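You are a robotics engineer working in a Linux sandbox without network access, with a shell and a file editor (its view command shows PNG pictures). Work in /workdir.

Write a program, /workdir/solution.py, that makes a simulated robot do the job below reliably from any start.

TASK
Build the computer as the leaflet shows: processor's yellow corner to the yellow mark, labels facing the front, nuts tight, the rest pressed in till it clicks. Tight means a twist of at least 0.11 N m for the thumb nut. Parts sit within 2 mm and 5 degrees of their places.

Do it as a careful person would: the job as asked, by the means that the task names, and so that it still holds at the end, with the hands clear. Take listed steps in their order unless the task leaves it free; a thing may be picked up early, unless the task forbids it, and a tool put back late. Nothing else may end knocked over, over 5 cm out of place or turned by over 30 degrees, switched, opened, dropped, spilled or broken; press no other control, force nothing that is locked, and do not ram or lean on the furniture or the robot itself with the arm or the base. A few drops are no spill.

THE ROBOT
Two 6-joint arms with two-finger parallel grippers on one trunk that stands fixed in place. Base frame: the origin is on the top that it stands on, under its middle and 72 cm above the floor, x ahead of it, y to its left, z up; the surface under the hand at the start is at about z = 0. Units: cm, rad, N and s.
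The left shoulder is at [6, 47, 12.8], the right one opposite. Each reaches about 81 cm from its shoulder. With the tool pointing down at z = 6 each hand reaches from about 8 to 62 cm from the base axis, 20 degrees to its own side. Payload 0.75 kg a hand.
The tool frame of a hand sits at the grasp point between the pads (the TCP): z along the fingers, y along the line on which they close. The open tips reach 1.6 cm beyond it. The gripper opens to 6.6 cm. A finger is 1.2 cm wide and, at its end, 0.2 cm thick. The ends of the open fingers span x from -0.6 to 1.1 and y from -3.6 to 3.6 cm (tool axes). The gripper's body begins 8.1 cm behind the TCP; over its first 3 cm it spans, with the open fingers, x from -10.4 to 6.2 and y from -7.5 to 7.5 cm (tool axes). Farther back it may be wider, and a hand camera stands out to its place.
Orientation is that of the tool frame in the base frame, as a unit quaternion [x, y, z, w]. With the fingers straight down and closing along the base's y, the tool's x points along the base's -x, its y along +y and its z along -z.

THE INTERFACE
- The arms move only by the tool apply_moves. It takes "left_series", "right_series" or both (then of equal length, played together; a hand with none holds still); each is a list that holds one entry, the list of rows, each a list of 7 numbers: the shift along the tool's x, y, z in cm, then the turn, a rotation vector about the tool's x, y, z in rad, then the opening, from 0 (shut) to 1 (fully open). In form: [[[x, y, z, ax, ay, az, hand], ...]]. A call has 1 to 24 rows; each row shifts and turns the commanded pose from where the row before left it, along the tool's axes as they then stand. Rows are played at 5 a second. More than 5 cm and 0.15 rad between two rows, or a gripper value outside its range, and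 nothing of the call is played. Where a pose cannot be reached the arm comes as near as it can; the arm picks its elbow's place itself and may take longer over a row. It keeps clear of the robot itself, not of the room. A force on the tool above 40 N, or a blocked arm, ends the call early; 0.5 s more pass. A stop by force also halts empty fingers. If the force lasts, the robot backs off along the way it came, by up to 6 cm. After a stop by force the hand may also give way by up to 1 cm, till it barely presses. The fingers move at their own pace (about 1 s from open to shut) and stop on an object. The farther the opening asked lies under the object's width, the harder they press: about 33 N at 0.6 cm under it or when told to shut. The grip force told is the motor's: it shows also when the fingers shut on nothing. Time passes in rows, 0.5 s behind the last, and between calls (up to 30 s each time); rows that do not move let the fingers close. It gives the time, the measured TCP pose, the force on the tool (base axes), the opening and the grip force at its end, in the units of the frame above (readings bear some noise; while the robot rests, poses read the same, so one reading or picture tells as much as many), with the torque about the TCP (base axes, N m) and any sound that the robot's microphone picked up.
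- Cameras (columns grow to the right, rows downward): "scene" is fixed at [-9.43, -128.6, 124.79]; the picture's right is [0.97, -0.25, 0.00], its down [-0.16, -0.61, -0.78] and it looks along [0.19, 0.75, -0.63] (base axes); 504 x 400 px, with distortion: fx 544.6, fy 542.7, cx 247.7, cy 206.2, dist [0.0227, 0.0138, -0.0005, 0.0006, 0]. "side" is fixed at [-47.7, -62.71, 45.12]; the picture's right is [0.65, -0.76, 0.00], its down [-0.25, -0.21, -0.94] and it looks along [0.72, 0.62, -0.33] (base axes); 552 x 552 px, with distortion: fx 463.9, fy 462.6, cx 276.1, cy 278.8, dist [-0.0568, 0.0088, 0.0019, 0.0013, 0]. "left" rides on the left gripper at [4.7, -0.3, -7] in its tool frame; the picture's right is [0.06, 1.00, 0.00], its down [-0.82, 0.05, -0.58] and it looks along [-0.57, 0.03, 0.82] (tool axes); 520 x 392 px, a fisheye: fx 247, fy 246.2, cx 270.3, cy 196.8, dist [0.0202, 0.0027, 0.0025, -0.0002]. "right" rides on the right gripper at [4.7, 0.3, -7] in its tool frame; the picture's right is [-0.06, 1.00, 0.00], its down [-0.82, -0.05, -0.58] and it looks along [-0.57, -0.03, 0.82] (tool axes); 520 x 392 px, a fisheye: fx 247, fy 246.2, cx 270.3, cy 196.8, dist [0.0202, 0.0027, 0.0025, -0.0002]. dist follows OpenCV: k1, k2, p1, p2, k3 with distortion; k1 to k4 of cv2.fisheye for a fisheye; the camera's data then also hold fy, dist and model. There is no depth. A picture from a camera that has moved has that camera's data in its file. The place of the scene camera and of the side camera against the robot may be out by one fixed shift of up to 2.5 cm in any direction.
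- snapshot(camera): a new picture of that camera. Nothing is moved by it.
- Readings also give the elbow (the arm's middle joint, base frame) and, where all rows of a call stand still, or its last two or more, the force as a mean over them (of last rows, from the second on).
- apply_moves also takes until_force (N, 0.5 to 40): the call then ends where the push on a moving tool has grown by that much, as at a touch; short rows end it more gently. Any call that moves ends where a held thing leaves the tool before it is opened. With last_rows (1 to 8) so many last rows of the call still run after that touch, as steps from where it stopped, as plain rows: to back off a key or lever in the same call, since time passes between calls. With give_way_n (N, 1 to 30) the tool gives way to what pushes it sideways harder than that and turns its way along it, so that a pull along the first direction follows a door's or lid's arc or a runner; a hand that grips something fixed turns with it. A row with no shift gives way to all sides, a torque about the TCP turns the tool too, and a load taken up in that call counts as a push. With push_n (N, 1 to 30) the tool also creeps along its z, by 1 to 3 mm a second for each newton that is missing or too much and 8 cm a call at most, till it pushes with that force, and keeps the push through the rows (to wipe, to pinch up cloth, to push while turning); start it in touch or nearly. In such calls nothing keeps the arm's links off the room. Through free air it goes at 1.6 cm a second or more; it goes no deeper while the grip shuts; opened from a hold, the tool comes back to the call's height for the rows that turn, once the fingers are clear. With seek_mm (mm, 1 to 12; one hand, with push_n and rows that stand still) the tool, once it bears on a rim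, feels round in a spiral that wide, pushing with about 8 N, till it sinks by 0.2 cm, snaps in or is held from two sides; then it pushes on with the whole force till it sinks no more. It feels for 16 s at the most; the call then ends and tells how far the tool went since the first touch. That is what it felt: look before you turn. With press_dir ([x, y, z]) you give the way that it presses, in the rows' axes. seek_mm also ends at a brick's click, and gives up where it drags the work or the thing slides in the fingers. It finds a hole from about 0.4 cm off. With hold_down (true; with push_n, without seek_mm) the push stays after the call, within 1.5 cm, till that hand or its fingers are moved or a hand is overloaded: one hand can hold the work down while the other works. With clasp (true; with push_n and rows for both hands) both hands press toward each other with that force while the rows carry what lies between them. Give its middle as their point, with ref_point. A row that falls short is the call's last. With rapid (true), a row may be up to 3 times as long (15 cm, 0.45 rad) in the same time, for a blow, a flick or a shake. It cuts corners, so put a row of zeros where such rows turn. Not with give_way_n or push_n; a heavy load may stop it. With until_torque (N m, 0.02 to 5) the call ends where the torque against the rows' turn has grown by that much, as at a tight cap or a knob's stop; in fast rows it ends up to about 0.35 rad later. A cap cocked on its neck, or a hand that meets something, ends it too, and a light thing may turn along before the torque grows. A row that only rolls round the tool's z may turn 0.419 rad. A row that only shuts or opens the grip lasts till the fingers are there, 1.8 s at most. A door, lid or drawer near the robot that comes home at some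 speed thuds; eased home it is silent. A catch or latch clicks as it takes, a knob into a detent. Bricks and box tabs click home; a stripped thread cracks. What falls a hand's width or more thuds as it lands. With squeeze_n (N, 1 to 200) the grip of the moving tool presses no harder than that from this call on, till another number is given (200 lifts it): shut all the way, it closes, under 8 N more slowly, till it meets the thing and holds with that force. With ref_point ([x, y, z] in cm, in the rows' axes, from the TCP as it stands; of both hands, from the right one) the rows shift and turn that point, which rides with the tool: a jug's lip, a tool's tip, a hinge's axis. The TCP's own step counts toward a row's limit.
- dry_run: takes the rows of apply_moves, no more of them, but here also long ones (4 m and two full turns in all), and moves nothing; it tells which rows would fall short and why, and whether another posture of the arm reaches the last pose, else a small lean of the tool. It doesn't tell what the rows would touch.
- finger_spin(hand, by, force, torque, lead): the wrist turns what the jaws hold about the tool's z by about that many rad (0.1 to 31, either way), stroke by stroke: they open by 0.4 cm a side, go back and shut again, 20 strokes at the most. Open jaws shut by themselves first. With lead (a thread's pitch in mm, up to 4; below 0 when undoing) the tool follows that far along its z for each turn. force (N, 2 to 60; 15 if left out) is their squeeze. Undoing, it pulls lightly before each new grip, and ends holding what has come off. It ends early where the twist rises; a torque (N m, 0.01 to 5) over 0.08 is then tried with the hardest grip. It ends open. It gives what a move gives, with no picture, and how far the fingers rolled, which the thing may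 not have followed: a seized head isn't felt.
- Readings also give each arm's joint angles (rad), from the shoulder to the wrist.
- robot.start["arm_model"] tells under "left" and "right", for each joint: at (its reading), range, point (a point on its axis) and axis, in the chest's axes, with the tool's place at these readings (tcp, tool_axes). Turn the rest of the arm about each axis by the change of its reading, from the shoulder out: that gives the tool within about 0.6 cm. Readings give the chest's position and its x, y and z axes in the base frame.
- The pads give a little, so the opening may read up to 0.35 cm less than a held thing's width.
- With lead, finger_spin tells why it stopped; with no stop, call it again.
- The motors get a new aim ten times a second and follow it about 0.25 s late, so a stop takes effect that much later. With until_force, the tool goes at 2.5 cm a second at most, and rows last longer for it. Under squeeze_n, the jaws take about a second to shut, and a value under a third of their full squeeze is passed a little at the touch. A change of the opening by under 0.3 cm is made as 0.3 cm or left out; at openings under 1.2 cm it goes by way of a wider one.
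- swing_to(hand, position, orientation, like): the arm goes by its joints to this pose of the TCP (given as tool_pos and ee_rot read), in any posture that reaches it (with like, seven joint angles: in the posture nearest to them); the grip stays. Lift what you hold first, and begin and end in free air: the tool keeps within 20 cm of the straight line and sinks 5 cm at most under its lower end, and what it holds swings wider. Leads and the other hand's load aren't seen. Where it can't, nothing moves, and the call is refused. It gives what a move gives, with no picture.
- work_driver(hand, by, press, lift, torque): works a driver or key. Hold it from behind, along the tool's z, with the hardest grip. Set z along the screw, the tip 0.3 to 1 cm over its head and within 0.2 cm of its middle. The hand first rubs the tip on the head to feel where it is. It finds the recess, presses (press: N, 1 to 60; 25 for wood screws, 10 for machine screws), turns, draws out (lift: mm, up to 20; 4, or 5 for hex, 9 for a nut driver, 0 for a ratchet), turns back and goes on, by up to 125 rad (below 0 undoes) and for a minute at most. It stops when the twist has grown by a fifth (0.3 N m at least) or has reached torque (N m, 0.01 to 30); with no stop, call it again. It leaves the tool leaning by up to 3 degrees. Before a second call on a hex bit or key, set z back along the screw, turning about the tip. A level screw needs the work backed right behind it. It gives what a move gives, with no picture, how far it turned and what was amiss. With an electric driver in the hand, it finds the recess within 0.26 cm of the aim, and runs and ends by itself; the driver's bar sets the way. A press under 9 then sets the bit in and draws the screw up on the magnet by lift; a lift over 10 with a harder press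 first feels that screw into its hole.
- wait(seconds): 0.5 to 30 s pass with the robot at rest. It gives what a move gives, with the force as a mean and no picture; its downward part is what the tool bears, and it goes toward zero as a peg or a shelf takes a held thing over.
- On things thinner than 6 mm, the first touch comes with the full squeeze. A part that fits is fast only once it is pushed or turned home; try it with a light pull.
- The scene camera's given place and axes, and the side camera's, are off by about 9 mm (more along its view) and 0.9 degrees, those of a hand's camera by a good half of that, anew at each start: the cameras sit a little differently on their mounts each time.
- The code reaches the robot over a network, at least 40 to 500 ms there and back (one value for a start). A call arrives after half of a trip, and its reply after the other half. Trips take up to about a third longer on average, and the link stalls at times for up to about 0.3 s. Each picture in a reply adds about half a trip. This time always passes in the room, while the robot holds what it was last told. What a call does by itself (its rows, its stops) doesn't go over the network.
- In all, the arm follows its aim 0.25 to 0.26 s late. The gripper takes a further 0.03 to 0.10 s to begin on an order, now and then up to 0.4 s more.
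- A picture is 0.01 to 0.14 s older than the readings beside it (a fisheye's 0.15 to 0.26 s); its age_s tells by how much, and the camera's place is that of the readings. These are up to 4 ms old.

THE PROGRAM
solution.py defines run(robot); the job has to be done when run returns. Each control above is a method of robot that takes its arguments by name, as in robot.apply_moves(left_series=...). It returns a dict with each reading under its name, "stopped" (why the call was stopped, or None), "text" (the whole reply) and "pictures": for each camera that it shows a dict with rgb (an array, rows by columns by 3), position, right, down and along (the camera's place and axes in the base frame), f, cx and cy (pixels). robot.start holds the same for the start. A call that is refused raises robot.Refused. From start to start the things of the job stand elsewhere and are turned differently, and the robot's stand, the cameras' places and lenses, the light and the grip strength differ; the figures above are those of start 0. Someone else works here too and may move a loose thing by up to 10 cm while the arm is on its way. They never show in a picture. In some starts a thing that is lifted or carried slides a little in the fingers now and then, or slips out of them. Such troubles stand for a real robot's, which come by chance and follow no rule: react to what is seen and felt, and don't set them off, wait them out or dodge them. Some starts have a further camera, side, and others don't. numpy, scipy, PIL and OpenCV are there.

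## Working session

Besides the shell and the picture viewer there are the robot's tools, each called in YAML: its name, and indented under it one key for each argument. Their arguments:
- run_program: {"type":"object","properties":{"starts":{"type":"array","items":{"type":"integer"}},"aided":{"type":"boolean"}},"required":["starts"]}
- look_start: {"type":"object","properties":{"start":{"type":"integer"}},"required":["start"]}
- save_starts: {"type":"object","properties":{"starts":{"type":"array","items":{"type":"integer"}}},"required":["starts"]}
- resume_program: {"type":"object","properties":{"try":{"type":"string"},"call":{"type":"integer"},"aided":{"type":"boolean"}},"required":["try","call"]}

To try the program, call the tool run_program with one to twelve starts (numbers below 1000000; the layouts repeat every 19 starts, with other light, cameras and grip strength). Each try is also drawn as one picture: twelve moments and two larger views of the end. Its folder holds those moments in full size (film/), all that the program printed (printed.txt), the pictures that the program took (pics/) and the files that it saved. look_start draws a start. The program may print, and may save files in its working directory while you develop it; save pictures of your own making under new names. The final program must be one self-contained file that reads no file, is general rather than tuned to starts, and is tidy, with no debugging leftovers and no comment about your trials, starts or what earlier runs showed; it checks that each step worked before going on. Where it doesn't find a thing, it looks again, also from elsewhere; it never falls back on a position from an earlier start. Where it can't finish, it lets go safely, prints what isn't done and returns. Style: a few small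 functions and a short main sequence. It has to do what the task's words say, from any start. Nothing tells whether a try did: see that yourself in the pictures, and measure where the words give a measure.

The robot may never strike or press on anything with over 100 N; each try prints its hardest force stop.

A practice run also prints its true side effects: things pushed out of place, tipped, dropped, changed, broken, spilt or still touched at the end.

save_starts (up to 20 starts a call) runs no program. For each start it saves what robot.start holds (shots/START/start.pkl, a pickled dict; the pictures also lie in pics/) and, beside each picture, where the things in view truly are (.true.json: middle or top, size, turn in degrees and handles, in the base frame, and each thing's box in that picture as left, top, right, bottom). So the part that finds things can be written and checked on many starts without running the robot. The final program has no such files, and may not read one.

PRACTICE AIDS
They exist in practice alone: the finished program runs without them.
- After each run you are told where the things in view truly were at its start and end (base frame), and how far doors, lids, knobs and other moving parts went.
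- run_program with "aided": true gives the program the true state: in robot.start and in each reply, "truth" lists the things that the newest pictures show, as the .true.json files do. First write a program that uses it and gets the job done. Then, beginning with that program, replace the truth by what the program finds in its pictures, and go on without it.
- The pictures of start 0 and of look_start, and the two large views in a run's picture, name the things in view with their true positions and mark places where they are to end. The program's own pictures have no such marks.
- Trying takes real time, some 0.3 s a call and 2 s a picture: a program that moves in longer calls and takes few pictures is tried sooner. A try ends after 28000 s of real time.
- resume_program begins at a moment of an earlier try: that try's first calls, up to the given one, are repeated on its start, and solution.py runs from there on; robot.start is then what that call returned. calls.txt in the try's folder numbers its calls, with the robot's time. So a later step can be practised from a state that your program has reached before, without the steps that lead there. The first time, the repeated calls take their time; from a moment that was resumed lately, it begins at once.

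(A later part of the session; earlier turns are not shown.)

```bash
cd /workdir; cat src/arm.py; cat dev/ex.py; cat dev/whole.py; cat dev/lg.sh
```

```text
from geo import *


# ---------------------------------------------------------------- the arms

JOINT_LOW = np.array([-3.0, -1.75, 0.4, -2.9, 0.25, -2.95])
JOINT_HIGH = np.array([3.0, 1.18, 2.9, 2.9, 2.12, 2.95])
STIFFNESS = np.array([200.0, 280.0, 300.0, 30.0, 60.0, 20.0])   # N m / rad
FRICTION = np.array([4.0, 4.6, 6.3, 2.0, 3.0, 4.0]) * 1e-3      # rad by which an unloaded joint trails its aim
ELBOW_KINK, FULL_WIDTH = 0.196, 6.6


class Trouble(Exception):
    """A step did not work out."""


class Lens:
    """A hand's fisheye camera."""

    def __init__(self, picture):
        self.focus, self.scale, self.centre = picture["f"], (picture["f"], picture["fy"]), (picture["cx"], picture["cy"])
        self.bend, self.size = [*picture["dist"][::-1], 1], np.array(picture["rgb"].shape[1::-1])

    def project(self, points):
        off = np.hypot(points[..., :1], points[..., 1:2]) + 1e-9
        angle = np.arctan2(off, points[..., 2:])
        return (points[..., :2] * (angle * np.polyval(self.bend, angle ** 2) / off) * self.scale + self.centre).astype(np.float32)

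    def rays(self, pixels):
        flat = (pixels - self.centre) / self.scale
        off = angle = np.linalg.norm(flat, axis=-1, keepdims=True) + 1e-9
        for _ in range(5):
            angle = off / np.polyval(self.bend, angle ** 2)
        return np.concatenate([flat * np.sin(angle) / off, np.cos(angle)], -1)

    def inside(self, pixels, margin=3):
        lit = np.linalg.norm(pixels - self.centre, axis=-1) < 1.06 * self.focus - margin
        return lit & np.all((pixels > margin) & (pixels < self.size - 1 - margin), -1)


class Arm:
    """One arm. Its joints are the readings plus offsets that the hand's camera calibrates."""

    def __init__(self, robot, side):
        self.robot, self.side = robot, side
        model = robot.start["arm_model"][side]
        points = np.array(model["point"] + [model["tcp"]]) + robot.start["chest position"]
        self.root = points[1]
        self.links = [np.linalg.norm(points[a] - points[b]) for a, b in ((1, 3), (3, 5), (5, 7))]
        self.offset, self.footing, self.mount_error = Guess(0.035), Guess(0.5, 0.5, 0.2, 1e-6, 1e-6, 1e-6), Guess(0.3, 0.012)
        self.lean, self.opening, self.gain = np.zeros(6), 1.0, np.ones(3, np.float32)
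        self.clicked = self.lost = False
        self.take(robot.start)
        self.aim, self.bias, self.trim = self.read + self.sag(self.read), np.zeros(6), np.eye(4)
        camera = robot.start["pictures"][side]
        axes = Rotation.from_matrix(np.array([camera[k] for k in ("right", "down", "along")]).T).as_matrix()
        self.mount, self.lens, self.load = inv(self.tool) @ pose(axes, camera["position"]), Lens(camera), None

    def take(self, reply):
        self.reply = reply
        tool = pose(Rotation.from_quat(reply[self.side + "_ee_rot"]).as_matrix(), reply[self.side + "_tool_pos"])
        self.read = self.ik(shift(*self.footing.value[:3]) @ tool, 0.9999)
        self.width = reply[self.side + "_grip_width"]

    @property
    def shoulder(self):
        return self.root + self.footing.value[:3]

    @property
    def joints(self):
        return self.read + self.offset.value

    @property
    def tool(self):
        return self.fk(self.joints)

    def frames(self, q):
        """Tool pose, a point on each joint's axis, and the axes."""
        base = rot(2, q[..., 0])
        upper = base @ rot(1, q[..., 1] - np.pi / 2 + ELBOW_KINK)
        fore = base @ rot(1, q[..., 1] + q[..., 2] - np.pi / 2)
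        rolled = fore @ rot(0, q[..., 3])
        hand = rolled @ rot(1, q[..., 4]) @ rot(0, q[..., 5]) @ rot(1, np.pi / 2)
        elbow = self.shoulder + self.links[0] * upper[..., 0]
        wrist = elbow + self.links[1] * fore[..., 0]
        shoulder = np.broadcast_to(self.shoulder, elbow.shape)
        return (pose(hand, wrist + self.links[2] * hand[..., 2]),
                np.stack([shoulder, shoulder, elbow, wrist, wrist, wrist], -2),
                np.stack([base[..., 2], base[..., 1], base[..., 1], fore[..., 0], rolled[..., 1], hand[..., 2]], -2))

    def fk(self, q):
        return self.frames(q)[0]

    def jacobian(self, q, point=None):
        tool, points, axes = self.frames(q)
        return np.r_[np.cross(axes, (tool[:3, 3] if point is None else point) - points).T, axes.T]

    def ik(self, tool, stretch=np.inf):
        """Joints for tool poses (nan where out of reach, unless the elbow's stretch is limited), with the elbow up and the wrist not flipped."""
        upper, fore, hand = self.links
        wrist = tool[..., :3, 3] - hand * tool[..., :3, 2] - self.shoulder
        reach, flat = np.linalg.norm(wrist, axis=-1), np.hypot(wrist[..., 0], wrist[..., 1])
        with np.errstate(invalid="ignore"):
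            bend = np.arccos(np.minimum((reach ** 2 - upper ** 2 - fore ** 2) / (2 * upper * fore), stretch))
        rise = np.arctan2(wrist[..., 2], flat) + np.arctan2(fore * np.sin(bend), upper + fore * np.cos(bend))
        swing = np.arctan2(wrist[..., 1], wrist[..., 0])
        rest = np.swapaxes(rot(2, swing) @ rot(1, bend - rise), -1, -2) @ tool[..., :3, :3] @ rot(1, -np.pi / 2)
        return np.stack([swing, np.pi / 2 - ELBOW_KINK - rise, bend + ELBOW_KINK,
                         np.arctan2(rest[..., 1, 0], -rest[..., 2, 0]), np.arccos(np.clip(rest[..., 0, 0], -1, 1)),
                         np.arctan2(rest[..., 0, 1], rest[..., 0, 2])], -1)

    def reaches(self, q):
        read = q - self.offset.value
        return np.all((read > JOINT_LOW) & (read < JOINT_HIGH), -1)

    def sag(self, q):
        points = self.frames(q)[1]
        out = np.linalg.norm((points[3] - points[[0, 2]])[:, :2], axis=1)
        return np.array([0, -4.0e-4 * out[0], -2.0e-4 * out[1], 0, 0, 0])

    def friction(self, q):
        return FRICTION - 0.45 * self.sag(q)

    def effort(self):
        """By how much (rad) the joints' aims lead them, gravity aside, as told by the force that is reckoned at the wrist."""
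        return -self.jacobian(self.read, self.frames(self.read)[1][3])[:3].T @ self.reply[self.side + "_contact_force"] / 100 / STIFFNESS

    def scatter(self, q):
        """By how much (rad) the joints' aims vary from one command to the next; most where the arm is stretched."""
        return 0.07 * np.linalg.norm(np.linalg.pinv(self.jacobian(q))[:, :3], axis=1)

    def rows(self, aims):
        rows = []
        for a, b in itertools.pairwise(aims):
            for count in itertools.count(1):
                poses = self.fk(np.linspace(a, b, count + 1))
                steps = np.array([to_twist(m) for m in inv(poses[:-1]) @ poses[1:]])
                if np.linalg.norm(steps[:, :3], axis=1).max() < 4.5 and np.linalg.norm(steps[:, 3:], axis=1).max() < 0.145:
                    break
            rows += [[float(v) for v in step] + [float(self.opening)] for step in steps]
        return rows

    def play(self, rows, **options):
        for i in range(0, len(rows), 24):
            self.take(self.robot.apply_moves(**{self.side + "_series": [rows[i:i + 24]]}, **options))
            self.clicked |= any(line.startswith("heard") and ("snap" in line or "click" in line) for line in self.reply["text"].splitlines())
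            self.lost |= "left the tool" in (self.reply["stopped"] or "")
            if self.reply["stopped"] or "out of reach" in self.reply["text"]:
                'torque grew' in self.reply['text'] or note('    ##', [l[:230] for l in self.reply['text'].splitlines() if 'out of reach' in l or 'stopped' in l], self.tool[:3, 3], self.read)  # dbg
                self.aim, self.bias = self.read + self.sag(self.read) + self.effort(), np.zeros(6)
                return False
        return True

    def follow(self, path, push=None, **options):
        """Takes the joints along path, leading each by what gravity and friction hold back.

        Where the tool may touch something, push is the force (N) that it is to exert.
        """
        if not np.all(np.isfinite(path)):
            raise Trouble(f"the {self.side} arm cannot reach that far")
        q, lean, aims = self.read, self.lean, [self.aim]
        extra = 0 if push is None else self.jacobian(path[-1])[:3].T @ push / 100 / STIFFNESS
        for goal in np.asarray(path) - self.offset.value:
            way = np.sign(goal - q)
            lean = lean + way * np.clip(0.9 - lean * way, 0, None) * np.clip(np.abs(goal - q) / 1.2e-3 - 0.25, 0, 1)
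            q = goal
            aims.append(q + self.sag(q) + self.bias + lean * self.friction(q) + extra)
        self.aim = aims[-1]
        played = self.play(self.rows(aims + aims[-1:]), **options)
        lag = self.aim - self.read - self.sag(self.read) - self.bias - extra
        self.lean = np.clip(lag / self.friction(q), -1, 1)
        push is None and apart(self.tool, self.fk(path[-1]))[0] > 1.2 and note('    ## off', self.side, (self.tool - self.fk(path[-1]))[:3, 3], self.bias * 1000)  # dbg
        if played and push is None:
            self.bias = self.bias + (lag - self.lean * self.friction(q)) / (1 + (self.scatter(path[-1]) / 0.006) ** 2)
        return played

    def relax(self):
        """Takes back any push, and stays."""
        self.lean = np.zeros(6)
        self.follow([self.joints], 0 * Z)

    def roll(self, angle, step=0.4, rest=0, **options):
        """Turns the last joint alone to an angle and rests for some rows; tells whether it got there."""
        count = int(abs(angle - self.aim[5]) / step) + 1
        row, self.aim = [0.0] * 5 + [float(angle - self.aim[5]) / count, float(self.opening)], np.r_[self.aim[:5], angle]
        return self.play([row] * count + [[0.0] * 6 + row[6:]] * rest, **options)

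    def twist(self):
        """The torque (N m) that the tool exerts about its own axis."""
        return -np.dot(self.reply[self.side + "_wrist_torque"], self.tool[:3, 2])

    def grip(self, width, **options):
        """Moves the fingers, with the aim eased so that friction keeps the arm still meanwhile."""
        aims = [self.aim] + [self.aim - 0.8 * self.lean * self.friction(self.read)] * 3
        self.aim, self.lean, self.opening = aims[-1], 0.2 * self.lean, min(width / FULL_WIDTH, 1.0)
        self.play(self.rows(aims), **options)

    def straight(self, goal, step=2.5, start=None):
        """Joints along the straight way to a tool pose."""
        start = self.tool if start is None else start
        far, angle = apart(start, goal)
        twist = to_twist(inv(start) @ goal)
        return self.ik(np.array([start @ from_twist(twist * part) for part in np.linspace(0, 1, int(max(far / step, angle / 8)) + 2)[1:]]))

    def line(self, goal, step=2.5, push=None):
        return self.follow(self.straight(goal, step), push)

    def swept(self, a, b, step=3.5):
        """Joints along an even turn of all joints."""
        coarse = self.fk(np.linspace(a, b, 6))[:, :3, 3]
        count = max(5 * np.linalg.norm(np.diff(coarse, axis=0), axis=1).max() / step, np.abs(b - a).max() / 0.12)
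        return np.linspace(a, b, int(count) + 2)[1:]
from hook import *
from work import *
import ck,traceback,re,builtins
np.set_printoptions(linewidth=250,suppress=True,precision=2)
PLAIN=re.compile(r'^(t:|left|right|chest|stops so)')
def extra(text): return ' '.join(l[:400] for l in text.split('\n') if l and not PLAIN.match(l))
CUR=[0];COUNT={}
class Cap(Exception): pass
LIMIT=dict(troubles=5,minutes=30);T0=time.time()
def MARK(cell,tag):
    name=f'{tag}{CUR[0]}';COUNT[name]=COUNT.get(name,0)+1;name+='abcdefghijklmnopqrstuvwxyz'[COUNT[name]-1].replace('a','')
    note(f'@{name} {len(cell.robot.log)+cell.robot.base}');ck.save(cell,name,last=getattr(cell,'last',None),part=cell.parts[CUR[0]])
    if tag=='trouble' and (COUNT[f'{tag}{CUR[0]}']>=LIMIT['troubles'] or time.time()-T0>60*LIMIT['minutes']): raise Cap(name)
builtins.MARK=MARK;builtins.CUR=CUR
def begin(robot,path=None,base=0):
    r=Spy(robot);r.base=base
    if path: 
        cell,more=ck.restore('/workdir/runs/'+path+'.ck',r)
        was=[a.read for a in cell.arms]
        for a in cell.arms: a.take(robot.start);a.clicked=a.lost=False
        for p in cell.parts: p.__dict__={**dict(proofs=[],tried=[],presses=0,attempts=0,turned=0),**p.__dict__}
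        print('replay off',[np.abs(a.read-q).max().round(3) for a,q in zip(cell.arms,was)])
    else: cell=Cell(r);more={}
    return r,cell,more
def go(robot,path=None,base=0,ks=range(15),first=None):
    r,cell,more=begin(robot,path,base);t=time.time()
    try:
        if not path: print('unseen',[p.name for p in survey(cell)]);ck.save(cell,'survey')
        if first: first(r,cell,more)
        for g in ((0,1),(2,),(3,),(4,5,6,7),(8,),(9,10),(11,12),(13,14)):
            step=[cell.parts[k] for k in g if k in ks]
            while step:
                try: build(cell,step)
                except (Trouble,Cap) as e:
                    k=CUR[0];print('FAILED',k,e);MARK(cell,'end');recover(cell);retire(cell);step.remove(cell.parts[k])
                    if k in(2,3) or time.time()-T0>60*LIMIT['minutes'] or any(a.load for a in cell.arms): raise Cap('end')
        retire(cell)
    except Cap as e: print('CAPPED at',e)
    except Exception: traceback.print_exc(limit=-3,file=sys.stdout);MARK(cell,'end')
    finally: r.save();print('real',round(time.time()-t))
import sys; sys.path.insert(0,'/workdir/dev')
from ex import *
def run(robot): go(robot)
#!/bin/bash
# usage: lg.sh run [from-pattern]
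grep -v "carrier\|refined\|merits\|^@\|    held" /workdir/runs/$1/log.txt | sed -n "/${2:-.}/,\$p" | sed 's/  */ /g' | cut -c1-${3:-200}
```

```bash
cd /workdir; cat src/parts.py src/cell.py; cat src/model.py
```

```text
from space import *


# ---------------------------------------------------------------- the parts and the ways to hold them

ROUND = pose(rot(2, np.radians(np.arange(0, 360, 15))))
SQUARE, TWOFOLD, KEYED = ROUND[::6], ROUND[::12], ROUND[:1]
SWIVELS = np.concatenate([pose(rot(1, np.radians(np.arange(0, 360, 10)))) @ flip for flip in TWOFOLD])


class Kind:
    """A sort of part.

    alike: the turns under which it is the same. entry: how far above its seat it meets its socket.
    presser: the point and the spread (along x or y) of two fingertips that press it home.
    grips: the point between the pads, the closing axis, the width, how far the tips pass that point, and a cost.
    """

    def __init__(self, name, shape, alike, entry, presser, *grips, push=28, lands=False, play=None):
        self.name, self.shape, self.alike, self.entry, self.presser, self.grips = name, shape, alike, entry, presser, grips
        self.push, self.lands, self.play, size = push, lands, play, shape.high - shape.low
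        self.stands = size[:2].min() > 0.4 * size[2]

    def grasps(self):
        """Tool poses in the part's frame, with their widths and costs."""
        out, points = [], np.r_[self.shape.frame_points(0.5), self.shape.skin[0]]
        for spot, axis, width, depth, cost in self.grips:
            tools = pose(np.roll(np.eye(3), axis - 1, 0), spot) @ SWIVELS @ shift(*(depth * Z - TIP))
            free = outside(hand_shapes(np.eye(4), width + 0.2), carry(inv(tools), points)).min(1) > 0
            free &= (tools[:, 2, 2] < -0.93) | (self.shape.high[2] > 0.5)
            out += [(tool, width, cost) for tool in tools[free]]
        return [np.array(column) for column in zip(*out)]


KINDS = {kind.name: kind for kind in (
    Kind("beeper", BEEPER, ROUND, 0.45, ((0, 0, 1.2), 0, 0), ((0, 0, 0.85), 0, 1.2, 0.3, 0), ((0, 0, 0.8), 0, 1.2, 0.1, 1), push=12),
    Kind("coin cell", COIN, ROUND, 0.3, ((0, 0, 0.31), 0, 0.8), ((0, 0, 0.15), 0, 2.0, 0.2, 0), push=-1),
    Kind("processor", PROCESSOR, KEYED, 0.2, None, *[((0, 0, 0.26), axis, 2.92, 0.04, 0) for axis in (0, 1)], push=4, lands=True, play=(0.16, 0.12, 3)),
    Kind("heat sink", SINK, TWOFOLD, 1.1, None, ((0, 0, 2.6), 0, 5.62, 0.7, 0), push=4, play=(0.22, 0.3, 4.5)),
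    Kind("thumb nut", NUT, ROUND, 0.87, None, ((0, 0, 3.3), 0, 1.77, 0.5, 0), ((0, 0, 3.3), 0, 1.77, 0.2, 0.7), push=8),
    Kind("fan", FAN, SQUARE, 0.4, ((0, 0, 1.5), 0, 0.6), ((0, 0, 0.95), 0, 4.96, 0.4, 0)),
    Kind("memory stick", MEMORY, KEYED, 1.4, ((0, 0, 3.42), 1, 5),
         *[((0, y, 2.9), 0, 0.57, 0.55, abs(y)) for y in (0, -4, 4)], *[((0, y, 1.7), 2, 3.42, 0.2, 3) for y in (-2, 2)]),
    Kind("network card", NETWORK, KEYED, 0.8, ((0.65, 0, 5.58), 0, 2.5),
         *[((x, 0, z), 1, 0.16, 0.8, cost) for x, z, cost in ((0.3, 4.7, 0), (-1, 4.7, 1.5), (-2.6, 4.7, 3), (-2.6, 3.2, 3), (-2.6, 1.7, 3))],
         *[((x, 0, 2.82), 2, 5.58, depth, cost) for x in (1.5, -0.2) for depth, cost in ((0.75, 2), (0.45, 3))],
         *[((-2.3, 0, 3.18), 2, 4.86, depth, cost) for depth, cost in ((0.6, 2.5), (0.3, 3.5))],
         *[((3.5, 0.95, z), 0, 0.09, 0.5, 2) for z in (3.5, 5.4)]),
    Kind("graphics card", GRAPHICS, KEYED, 0.8, ((1.2, 0, 6.42), 0, 5),
         *[((x, 0.71, 5.2), 1, 1.58, 1.0, abs(x - 0.6)) for x in (0.6, -4.5)], ((-0.5, 0.8, 3.78), 2, 4.8, 0.3, 3)),
    Kind("drive", DRIVE, KEYED, 2.25, ((0, 0, 10), 1, 4), *[((0, y, z), 0, 0.7, 1.1, abs(y)) for y, z in ((0, 8.7), (-2.3, 5), (2.3, 5))]))}


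class Part(Body):
    """A part, its seat on the board, and where a holder offers it."""

    def __init__(self, name, seat, mat=None, home=None):
        super().__init__(name, KINDS[name].shape)
        self.kind, self.seat, self.mat, self.home = KINDS[name], shift(*seat), mat, home
        self.grasp, self.proofs, self.tried = None, [], []
        self.attempts = self.presses = self.turned = 0

    @property
    def grasps(self):
        """The ways to hold it, with the one in use as it truly is."""
        tools, widths, costs = self.kind.grasps
        used = (np.arange(len(tools)) == self.grasp) & (self.holder is not None)
        return np.where(used[:, None, None], inv(self.at), tools), widths, costs

    def dislikes(self):
        """A cost for each grasp that is like one by which the part was to be taken before."""
        tools = self.kind.grasps[0]
        return sum(1.5 * np.exp(-((tools - tools[number]) ** 2).sum((1, 2))) for number in self.tried)


def leaflet_steps(tray, rack):
    """The parts that each step of the leaflet builds in."""
    return [[Part("beeper", (-8.0, 9.73, PCB)), Part("coin cell", (-6.59, 12.74, PCB + 0.1), tray, shift(-7.6, 1.7, 1.3))],
            [Part("processor", (1.8, 0.7, PCB + 0.35), tray, shift(-7.5, 6.5, 1.3) @ turn(2, 80))],
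            [Part("heat sink", (1.8, 0.7, PCB + 0.72))],
            [Part("thumb nut", (*STUDS[i], PCB + 1.33), tray, shift(-1.5, y, 0.6)) for i, y in ((0, -2), (3, 1.5), (1, 5), (2, 8.5))],
            [Part("fan", (1.8, 0.7, PCB + 3.74))],
            [Part("memory stick", (x, 1.11, PCB + 0.12), rack, shift(0, y, 0.6) @ turn(2, 90)) for x, y in ((-5.6, -7.25), (-7.8, -2.75))],
            [Part("network card", (5.78, 13.74, PCB + 0.33), rack, shift(0, 1.75, 0.6)),
             Part("graphics card", (2.0, 9.84, PCB + 0.33), rack, shift(0, 6.7, 0.6))],
            [Part("drive", (x, -11.0, PCB - 0.46), tray, shift(home, -6, 0.6)) for x, home in ((4, 7.1), (-4, 2.5))]]
from parts import *


# ---------------------------------------------------------------- the work cell: what is known, and moving and looking in it

class Cell:
    def __init__(self, robot):
        self.robot, self.arms = robot, [Arm(robot, side) for side in ("left", "right")]
        self.fingers = {arm: [Finger(arm.side, sign) for sign in (1, -1)] for arm in self.arms}
        self.stand, self.desk, self.leaflet, self.board, self.tray, self.rack, self.haze = self.bodies = [
            Body(name, shape) for name, shape in dict(stand=STAND, desk=DESK, leaflet=LEAFLET, board=BOARD, tray=TRAY, rack=RACK, haze=HAZE).items()]
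        self.stand.put(np.eye(4), 1)
        self.mapped, self.steps = (None, None), leaflet_steps(self.tray, self.rack)
        self.parts = [part for step in self.steps for part in step]
        self.bodies += self.parts

    def other(self, arm):
        return self.arms[arm is self.arms[0]]

    def lying(self, but=()):
        return [(body.shape, body.at) for body in self.bodies if body.base is not None and not body.holder and body not in but]

    def ground(self, but=()):
        placed = self.lying(but)
        key = np.round([at for _, at in placed], 2).tobytes()
        if key != self.mapped[0]:
            self.mapped = key, Ground(placed)
        return self.mapped[1]

    def figure(self, arm, q=None):
        """An arm and its load as (shape, pose) pairs."""
        q = arm.joints if q is None else q
        tool = arm.fk(q)
        return limbs(arm, q, arm.width, tool) + ([(arm.load.shape, tool @ arm.load.at)] if arm.load else [])

    def room(self, *arguments, **options):
        return self.rooms(*arguments, **options).min(0)

    def rooms(self, arm, q, ground, width=None, others=None, drop=0.0, loaded=True):
        """For each row of joints, how far the arm and its load stay from the room, and how far from the other arm."""
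        tools, joints, axes = arm.frames(q)
        forearm = joints[:, 2:3] + np.linspace(0, 1, 9)[:, None] * (joints[:, 3:4] - joints[:, 2:3])
        points, pads = [hand_points(tools, arm.width if width is None else width), forearm], [HAND_PADS, np.full(9, 1.5)]
        if arm.load and loaded:
            points.append(carry(tools @ arm.load.at, arm.load.shape.hull_points))
            pads.append(np.zeros(points[-1].shape[1]))
        points, pads = np.concatenate(points, 1), np.concatenate(pads)
        out = (ground.room(points - np.reshape(drop, (-1, 1, 1)) * Z) - pads).min(1)
        corner = joints[:, 2] + 0.2 * np.cross(joints[:, 2] - joints[:, 1], axes[:, 1])
        around = np.concatenate([forearm, corner[:, None]], 1)[:, None] + 2.5 * np.r_[np.eye(3), -Z[None]][:, None]
        out = np.minimum(out, ground.room(around).min((1, 2)) - 1.3)
        others = self.figure(self.other(arm)) if others is None else others
        beside = np.minimum((outside(others, points) - pads).min(1), outside(others, forearm).min(1) - 5) if others else out + 9
        return np.array([out, beside])

    def route(self, arm, goal):
        """A free way of the joints to the goal, by way of raised poses where needed; None if there is none."""
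        if not np.all(np.isfinite(goal)):
            return None
        ground, ends = self.ground(), np.array([arm.joints, goal])
        tools, tight = arm.fk(ends), np.maximum(self.rooms(arm, ends, ground), [(-9, -0.8), (-9, 0)])
        stops = [[q] for q in ends]
        for tool, vias in zip(tools, stops):
            back = unit((arm.shoulder - tool[:3, 3]) * (1, 1, 0))
            tries = arm.ik(np.array([shift(*(up * Z + inward * back - out * tool[:3, 2])) @ tool for up, inward, out in (
                (5, 0, 0), (0, 0, 5), (10, 0, 0), (8, 4, 0), (16, 0, 0), (14, 8, 0), (5, 0, 10), (22, 10, 0), (10, 18, 0))]))
            vias += list(tries[arm.reaches(tries) & (tries[:, 2] > 0.5)])

        @functools.cache
        def free(a, b):
            path = arm.swept(np.array(a), np.array(b), 1.5)
            spots = arm.fk(path)[:, :3, 3]
            gone = np.linalg.norm(spots[:, None] - tools[:, :3, 3], axis=-1) + 6 * np.abs(path[:, None] - ends).max(-1)
            needed = np.minimum((tight[:, None] + 0.05 * gone).min(-1) - 0.2, 1.0)
            return np.all(self.rooms(arm, path, ground, drop=np.minimum(0.25 * gone.min(1), 2.5)) > needed)

        ways = [[ends[0], a, b, goal] for a in stops[0] for b in stops[1]] + [[ends[0], a, arm.ik(park(arm)), b, goal] for a in stops[0] for b in stops[1]]
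        for way in sorted(ways, key=lambda way: np.abs(np.diff(way, axis=0) * (3, 3, 3, 1, 1, 1)).max(1).sum()):
            legs = [(a, b) for a, b in itertools.pairwise(way) if np.any(a != b)]
            if all(free(tuple(a), tuple(b)) for a, b in legs):
                return np.concatenate([part for a, b in legs for part in (arm.swept(a, b), [b])] or [[goal]])
        return None

    def go(self, arm, goal):
        path = self.route(arm, goal)
        if path is None and not self.other(arm).load:
            self.clear_away(self.other(arm))
            path = self.route(arm, goal)
        if path is None:
            raise Trouble(f"no free way for the {arm.side} arm")
        arm.trim = np.eye(4)
        if not arm.follow(path):
            raise Trouble(f"the {arm.side} arm was stopped: {arm.reply['stopped']}")

    def clear_away(self, arm):
        path = self.route(arm, arm.ik(park(arm)))
        if path is not None and apart(arm.tool, park(arm))[0] > 2:
            arm.follow(path)

    def widen(self, arm):
        """Opens the fingers as far as there is room."""
        widths = np.linspace(FULL_WIDTH, arm.width, 5)
        rooms = self.room(arm, np.tile(arm.joints, (5, 1)), self.ground(), widths)
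        width = widths[np.argmax(rooms > min(rooms[-1] - 0.01, 0.3))]
        if width > arm.width + 0.4:
            arm.grip(width)

    def free_hand(self, arm):
        """Readies a hand for looking: open, and with the other arm out of the way."""
        self.clear_away(self.other(arm))
        self.widen(arm)

    def shoot(self, *arms):
        reply = self.robot.wait(seconds=0.5)
        for arm in self.arms:
            arm.take(reply)
        stances = {arm.side: Stance(arm) for arm in self.arms}
        return [Shot(arm.side, stances).expose(self.robot.snapshot(camera=arm.side)["pictures"][arm.side]) for arm in arms]

    def viewpoints(self, arm, targets, near, far, others, count=70, lowest=22):
        """Joints of random free poses whose camera looks at one of the targets."""
        n = 2500
        look = np.einsum("nij,njk->nik", rot(1, RANDOM.uniform(-0.75, -0.1, n)), rot(0, RANDOM.uniform(-0.2, 0.2, n)))[..., 2]
        turned = rot(2, RANDOM.uniform(-np.pi, np.pi, n)) @ rot(1, RANDOM.uniform(-1.1, 0.9, n)) @ rot(0, RANDOM.normal(0, 0.3, n)) @ DOWN[:3, :3]
        reach = (turned @ (arm.mount[:3, 3] + look * RANDOM.uniform(near, far, (n, 1)))[..., None])[..., 0]
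        q = arm.ik(pose(turned, targets[RANDOM.integers(len(targets), size=n)] - reach))
        q = q[arm.reaches(q) & (q[:, 2] > 0.6) & (np.abs(q[:, 3]) < 1.9) & ((turned @ look[..., None])[:, 2, 0] < -np.sin(np.radians(lowest)))][:4 * count]
        return q[self.room(arm, q, self.ground(), FULL_WIDTH, others, 1.5) > 1.0][:count] if len(q) else q

    def in_sight(self, arm, q, points, placed):
        """Which of the points the camera would see with the arm at q."""
        camera = arm.fk(q) @ arm.mount
        sight = points - camera[:3, 3]
        far = np.linalg.norm(sight, axis=1)
        free = trace(placed + hand_shapes(arm.fk(q), FULL_WIDTH), camera[:3, 3], sight / far[:, None])[0] > far - 0.3
        return free & arm.lens.inside(arm.lens.project(sight @ camera[:3, :3]), 15), sight

    def reachable(self, arm, choices, merits):
        """The best of some rows of joints to which there is a free way."""
        for number in np.argsort(merits)[::-1][:8]:
            if np.isfinite(merits[number]) and self.route(arm, choices[number]) is not None:
                return choices[number]
        raise Trouble(f"no place for the {arm.side} hand to go")

    def look_from(self, arm, q):
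        self.go(arm, q)
        self.widen(arm)
        return self.shoot(arm)[0]


def park(arm):
    side = np.sign(arm.root[1])
    return shift(27, 40 * side, 24) @ turn(2, -50 * side) @ DOWN


HAZE = Shape(box("unknown", -5, 75, -60, 60, 0, 13), Solid("unknown", [(x, y, z) for x, z in ((42, 0), (58, 28), (75, 28), (75, 0)) for y in (-32, 42)]))
from vision import *

# The board's frame lies on the table under its middle, x away from the robot. A part's frame lies
# under its foot and is turned as the board's when the part is built in.
PCB = 2.06
STUDS = [(x, y) for y in (-4.0, 5.4) for x in (4.8, -1.2)]
BOARD = Shape(box("black", -10, 10, -15.5, 15.5, 0.4, PCB - 1.2), *[solid.moved(shift(z=PCB)) for solid in (
    box("board", -9.5, 9.5, -6.0, 15.0, -0.16, 0),
    block("black", 1.8, 0.7, 4.48, 4.52, 0, 0.35), block("gold", 1.8, 0.7, 3.35, 3.35, 0.3, 0.36),
    *[block("black", 1.8, y, 4.48, 0.35, 0.3, 0.5) for y in (-1.385, 2.785)],
    prism("yellow", [(-0.05, 4.04), (-1.52, 4.04), (-1.52, 2.56)], 0, 0.02),
    block("black", -2.88, 7.13, 1.4, 2.0, 0, 0.19), block("white", -2.2, -5.39, 3.6, 1.04, 0, 1.2),
    disc("black", -6.59, 12.74, 2.45, 0, 0.38), disc("white", -8.0, 9.73, 1.72, 0, 0.45), disc("unknown", -8.0, 9.73, 1.25, 0, 0.46),
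    block("black", 3.22, 9.84, 9.16, 0.8, 0, 1.06), block("black", 6.42, 13.74, 4.05, 0.8, 0, 1.06),
    *[block("black", x, 1.11, 0.7, 14.0, 0, 0.55) for x in (-5.6, -7.8)],
    *[block("white", x, y, 0.57, 0.33, 0.6, 1.43) for x in (-5.6, -7.8) for y in (-5.82, 8.04)],
    *[block("black", x, -11.0, 1.66, 8.0, -1.2, 1.78) for x in (-4, 4)],
    *[block("black", 5.72, 4.5 - 1.25 * i, 0.6, 0.8, 0, 0.32) for i in range(7)],
    *[disc("metal", 6.62, 4.5 - 1.25 * i, 0.66, 0, 0.8) for i in range(7)],
    *[block("metal", 8.62, y, 2.0, wide, 0, top) for y, wide, top in
      ((6.11, 1.8, 2.82), (3.8, 1.6, 1.62), (1.4, 1.6, 2.62), (-1.8, 3.2, 1.4), (-4.6, 1.6, 3.01))],
    *[disc("metal", x, y, wide, 0, top) for x, y in STUDS for wide, top in ((0.88, 1.13), (0.5, 2.2))])])

PROCESSOR = Shape(block("green", 0, 0, 3.75, 3.75, 0, 0.11), block("grey", 0, 0, 2.92, 2.92, 0.11, 0.41),
                  prism("yellow", [(-1.44, 1.44), (-0.35, 1.44), (-1.44, 0.35)], 0.4, 0.42))
COIN = Shape(disc("metal", 0, 0, 2.0, 0, 0.3), disc("grey", 0, 0, 2.0, 0.2, 0.31))
BEEPER = Shape(disc("black", 0, 0, 1.2, 0, 1.19), disc("grey", 0, 0, 0.26, 1.1, 1.21))
NUT = Shape(disc("chrome", 0, 0, 0.9, 0, 2.6), disc("black", 0, 0, 1.77, 2.61, 3.99))
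SINK = Shape(block("metal", 0, 0, 3.0, 3.0, 0, 0.4), block("metal", 0, 0, 5.62, 7.55, 0.4, 3.02),
             *[block("black", 0, y, 7.65, 1.38, 0.44, 0.64) for y in (-4.74, 4.74)],
             *[block("black", x, 0, 0.24, 5.64, 3.02, 3.42) for x in (-2.7, 2.7)],
             *[block("black", 0, y, 5.64, 0.24, 3.02, 3.42) for y in (-2.7, 2.7)])
FAN = Shape(prism("black", [(a * x, b * y) for a, b in ((2.48, 2.25), (2.25, 2.48)) for x in (1, -1) for y in (1, -1)], 0, 1.5),
            disc("blades", 0, 0, 4.6, 1.4, 1.51), disc("orange", 0, 0, 1.7, 1.4, 1.52))
MEMORY = Shape(block("board", 0, 0, 0.13, 13.36, 0.52, 3.13), block("gold", 0, 0, 0.14, 13.36, 0, 0.52),
               block("red", 0, 0, 0.57, 12.64, 0.55, 3.42), box("white", -0.3, 0, 1.42, 5.32, 1.27, 2.92))
GRAPHICS = Shape(box("black", -7.3, 7.21, -0.08, 0.08, 0.78, 6.42), box("gold", -3.08, 5.43, -0.08, 0.08, 0.02, 0.78),
                 box("blue", -5.87, 5.04, 0.08, 1.5, 1.35, 6.17), box("metal", 7.21, 7.3, -0.15, 1.53, 0.92, 7.03),
                 disc("black", -0.8, -3.75, 4.2, 1.4, 1.53).moved(turn(0, -90)), box("metal", 5.9, 7.21, 0.08, 0.7, 1.8, 5.0))
NETWORK = Shape(box("green", -3.55, 3.45, -0.08, 0.08, 0.76, 5.58), box("gold", -1.07, 2.33, -0.08, 0.08, 0.03, 0.76),
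                box("metal", 3.45, 3.54, -0.15, 1.53, 0.93, 6.22), box("metal", 1.35, 3.45, 0.08, 1.43, 2.8, 4.4),
                box("black", -1.5, 0.25, 0.08, 0.25, 1.45, 3.2))
DRIVE = Shape(block("black", 0, 0, 0.7, 7, 0, 10), box("white", -0.37, 0, -2.82, 2.82, 3.39, 7.6), box("blue", -0.37, 0, -2.82, 2.82, 7.6, 9.46))
TRAY = Shape(block("pink", 0, 0, 21.5, 21, 0, 0.6), *[block("pink", x, -6, 1.6, 7.9, 0.6, 2.6) for x in (2.5, 7.1)],
             *[disc("metal", -1.5, y, 0.4, 0.6, 1.2) for y in (8.5, 5, 1.5, -2)],
             block("pink", -7.5, 6.5, 2.1, 2.1, 0.6, 1.3), block("pink", -7.6, 1.7, 2.1, 1.05, 0.6, 1.3))
RACK = Shape(block("pink", 0, 0, 21.5, 21, 0, 0.6), *[block("pink", 0, y, 2.8, 1.65, 0.6, 2.5) for y in (-7.25, -2.75)],
             *[block("pink", 0, y, 2.8, 1.2, 0.6, 2.5) for y in (1.75, 6.75)])
DESK = Shape(box("table", -38.8, 41.2, -60, 60, -3, 0), box("backdrop", -60, 44, 60.5, 75, -3, 90), box("backdrop", 42, 55, -90, 75, -3, 90))
LEAFLET = Shape(*[solid.moved(turn(1, 30)) for solid in (box("white", 0, 0.2, -21.1, 21.1, 0, 30), box("backdrop", -0.02, 0.1, -20, 20, 1.2, 28.5))],
                prism("unknown", [(1.5, -22), (1.5, 22), (20, -22), (20, 22)], 0, 2))
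STAND = Shape(*[prism("black", [(6 + 11.2 * np.cos(a), y + 11.2 * np.sin(a)) for a in np.radians(np.arange(22.5, 360, 45))], 0, 0.6) for y in (47, -47)],
              *[disc("unknown", 6, y, 17.5, 0, 17) for y in (47, -47)],
              *[box("unknown", -15, 0, y - 6, y + 6, 0, 9) for y in (47, -47)],
              disc("unknown", 0, 0, 12, 0, 14), box("unknown", -15, 3, -3.5, 3.5, 0, 90))
```

```bash
cd /workdir; ls runs | tail -12; for r in 053_start34 053_start37; do echo "=== $r"; dev/lg.sh $r "thumb nut" 420 | sed -n '1,/^fan/p' | head -70; done
```

```text
053_start33
053_start34
053_start35
053_start36
053_start37
053_start38
053_start46
053_start47
053_start48
053_start49
053_start50
053_start51
=== 053_start34
thumb nut r 8.3 tilt 12 relay
thumb nut l 5.5 tilt 70 relay
 straddle 0.09 [-0.05 0.03 0.23] 0N [-0.06 -0.09 0.25] 0N [-0.01 -0.06 0.16] 4N [-0.03 -0.07 0.14] 
thumb nut l 0.7 tilt 20 
 lined 2 [ 0.04 -0.03 0.05] [ 0.2 0.2 -0. ]
 entered [0.03 0.02 0.54] 0N [ 0.01 -0.01 0.44] 0N [ 0. -0.01 0.43] 4N [ 0.01 -0.01 0.43] 8N [ 0.01 -0.01 0.43] 
 lean 0.1 j3 1.23
 5.7 1.67 -0.26 11.4 1.67 -0.27 17.1 1.67 -0.31 22.8 1.67 -0.30 28.5 1.67 -0.32 34.1 1.66 -0.36 35.3* 1.66 -0.34 twists [-0. 0. 0. -0. -0. -0.02 0.03 -0.02 0.01] 1.66
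 38.1 1.65 -0.11 38.5* 1.65 -0.04 twists [0.09 0.13 0.15 0.21 0.12 0.12 0.08 0.1 0.14] 1.65
 twists [0.09 0.12 0.1 0.13 0.2 0.17 0.05 0.05 0.1 ] 1.65
thumb nut r 0.2 tilt 10 
 ## off right [-1.31 -0.1 0.07] [15.44 -5.95 9.48 8.74 1.42 37.43]
 lined 3 [0.04 0.01 0.01] [ 0.4 -0.1 0. ]
 entered [-0.02 -0.03 0.47] 0N [-0.01 -0.01 0.47] 4N [-0.01 -0.02 0.46] 8N [-0.01 -0.03 0.46] 
 lean 0.1 j3 1.37
 5.7 1.67 -0.15 11.4 1.67 -0.09 17.1 1.67 0.06 22.7 1.65 0.15 28.4 1.67 0.22 34.1 1.67 0.25 36.9 1.65 -0.04 39.8 1.66 -0.05 42.6 1.65 -0.14 45.4 1.66 0.01 48.2 1.65 -0.13 51.0 1.63 -0.04 53.8 1.65 -0.07 56.0* 1.66 -0.12 twists [0.1 0.2 0.16 0.16 0.06 0.13 0.25 0.16 0.14] 1.66
 twists [0.1 0.18 0.18 0.19 0.13 0.11 0.2 0.21 0.2 ] 1.66
thumb nut r 0.0 tilt 0 
 lined 3 [ 0.01 0.03 -0.06] [ 0.3 -0.2 -0.2]
 entered [-0.04 -0.01 0.48] 0N [-0.04 -0.01 0.48] 4N [-0.03 -0.02 0.48] 8N [-0.03 -0.01 0.48] 
 lean 0.2 j3 1.41
 5.7 1.67 -0.20 11.3 1.67 -0.22 17.0 1.67 -0.03 22.7 1.67 -0.01 28.3 1.65 0.02 34.0 1.67 0.03 36.8 1.64 0.04 39.6 1.65 0.04 40.7* 1.66 -0.07 twists [0.16 0.1 0.23 0.15 0.09 0.05 0.15 0.21 0.2 ] 1.63
 twists [0.13 0.13 0.2 0.24 0.19 0.17 0.12 0.14 0.13] 1.65
thumb nut r 0.6 tilt 10 
 lined 2 [-0.02 0.03 -0.14] [ 0.6 -0. -0.5]
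 entered [ 0.01 -0.01 0.39] 0N [ 0.01 -0.02 0.39] 4N [ 0.02 -0.03 0.38] 8N [ 0.02 -0.03 0.38] 
 lean 0.2 j3 1.19
 5.7 1.67 -0.20 11.4 1.67 -0.17 17.0 1.68 -0.15 22.7 1.68 -0.23 28.4 1.68 -0.26 34.1 1.67 -0.25 36.9 1.66 -0.24 37.6* 1.63 0.19 twists [-0.01 -0. 0.02 -0. 0.01 0.01 -0. 0.08 0.07] 1.65
 ## ['stopped in row 22 (left hand): the held thing left the tool; the commanded pose is now the measured one'] [33.41 4.73 8.1 ] [-1.01 0.6 1.19 0.02 1.39 -0.08]
 40.3* 0.00 -0.06!! the thumb nut slipped from the fingers ['', '']
=== 053_start37
thumb nut r 4.2 tilt 50 relay
thumb nut r 0.3 tilt 10 
 lined 1 [0.03 0.03 0.02] [-0.4 0. 0.1]
 entered [ 0.04 -0.04 0.8 ] 0N [ 0.06 -0.05 0.77] 4N [ 0.01 -0.13 0.39] 4N [ 0.01 -0.12 0.39] 8N [ 0.01 -0.11 0.38] 
 lean 3.0 j3 0.79
 5.7 1.68 0.01 11.4 1.68 -0.13 17.1 1.68 0.10 22.8 1.68 -0.01 28.5 1.68 0.06 34.2 1.68 -0.24 37.0 1.64 -0.12 39.8 1.64 -0.10 ## ['stopped in row 23 (right hand): the held thing left the tool; the commanded pose is now the measured one'] [38.55 -0.76 8.11] [ 0.96 0.83 0.77 0.02 1.48 -0.02]
 42.6* 0.00 0.01!! the thumb nut slipped from the fingers ['', '']
 moved [ 0.49 -3.33 0.03 0. 0. 0.02] 0.32
 lean 3.0 j3 0.74
 ## ['stopped in row 6 (right hand): the held thing left the tool; the commanded pose is now the measured one'] [37.5 0.2 8.23] [ 0.99 0.82 0.78 0.03 1.46 -2.23]
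 43.3* 0.00 0.12!! the thumb nut slipped from the fingers ['', '']
 lean 3.0 j3 0.65
 ## ['stopped in row 12 (right hand): the held thing left the tool; the commanded pose is now the measured one'] [37.72 1.42 8.31] [ 0.99 0.88 0.66 0.04 1.51 -1.52]
 44.6* 0.00 0.18!! the thumb nut slipped from the fingers ['', '']
 lean 3.2 j3 0.75
 47.4 1.64 0.21 50.2 1.64 0.09 53.0 1.64 0.20 55.4* 1.64 0.02 twists [0.21 0.22 0.16 0.12 0.14 0.23 0.23 0.14 0.13] 1.68
 twists [0.19 0.18 0.19 0.18 0.12 0.15 0.22 0.25 0.16] 1.68
thumb nut r 1.5 tilt 20 
 lined 2 [-0.02 0.01 -0.03] [0.5 0. 0. ]
 entered [0.02 0.03 0.44] 0N [0. 0.05 0.44] 4N [0.01 0.04 0.44] 8N [0. 0.05 0.43] 
 lean 0.1 j3 1.47
 5.7 1.68 0.06 11.4 1.68 0.08 17.0 1.68 0.15 22.7 1.68 -0.23 28.4 1.68 -0.10 34.0 1.64 -0.05 34.4* 1.64 0.12 twists [ 0.05 -0.04 0.06 0.02 0.06 0.06 0.05 0.02 0.05] 1.64
 34.6* 1.64 0.09 twists [-0.03 -0.02 0.01 0.02 0. 0. -0.02 -0.03 -0.01] 1.64
 37.4 1.64 0.04 40.2 1.64 0.00 43.0 1.64 0.14 45.9 1.64 0.04 48.7 1.64 0.02 49.3* 1.64 0.09 twists [0.1 0.14 0.06 0.1 0.17 0.19 0.11 0.04 0.12] 1.64
 twists [0.2 0.13 0.11 0.13 0.15 0.21 0.22 0.11 0.14] 1.64
thumb nut r 0.2 tilt 10 
 lined 3 [-0.01 0.06 0.01] [ 0.7 -0.1 0.1]
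 entered [-0. -0.1 0.47] 0N [-0. -0.09 0.47] 4N [-0. -0.09 0.46] 8N [-0.01 -0.08 0.45] 
 lean 3.1 j3 1.03
 5.7 1.68 -0.09 11.3 1.68 -0.13 17.0 1.68 0.08 22.7 1.68 0.26 28.3 1.68 -0.07 34.0 1.68 -0.05 36.8 1.64 -0.22 39.7 1.64 -0.17 42.0* 1.64 0.01 twists [0.21 0.23 0.13 0.09 0.11 0.12 0.18 0.2 0.19] 1.68
 twists [0.11 0.16 0.18 0.25 0.14 0.08 0.11 0.21 0.25] 1.68
thumb nut r 0.0 tilt 0 relay
thumb nut l 0.0 tilt 0 
 lined 1 [-0.01 0.06 0.02] [-0. 0. 0.]
 entered [-0.08 0.06 0.96] 0N [-0.03 0.01 0.98] 4N [-0.02 -0.01 0.96] 8N [0.14 0.07 0.51] 8N [0.12 0.1 0.5 ] 
 lean 0.2 j3 1.27
 5.7 1.68 -0.16 11.3 1.68 -0.14 17.0 1.68 -0.10 22.7 1.68 -0.10 28.3 1.68 -0.19 34.0 1.68 -0.23 36.8 1.64 -0.24 39.7 1.64 -0.28 42.5 1.64 -0.04 45.3 1.64 -0.19 46.2* 1.64 -0.11 twists [0.19 0.27 0.14 0.06 0.12 0.14 0.18 0.14 0.09] 1.64
 twists [0.12 0.16 0.16 0.11 0.09 0.09 0.2 0.25 0.19] 1.64
fan r 2.4 tilt 10 
```

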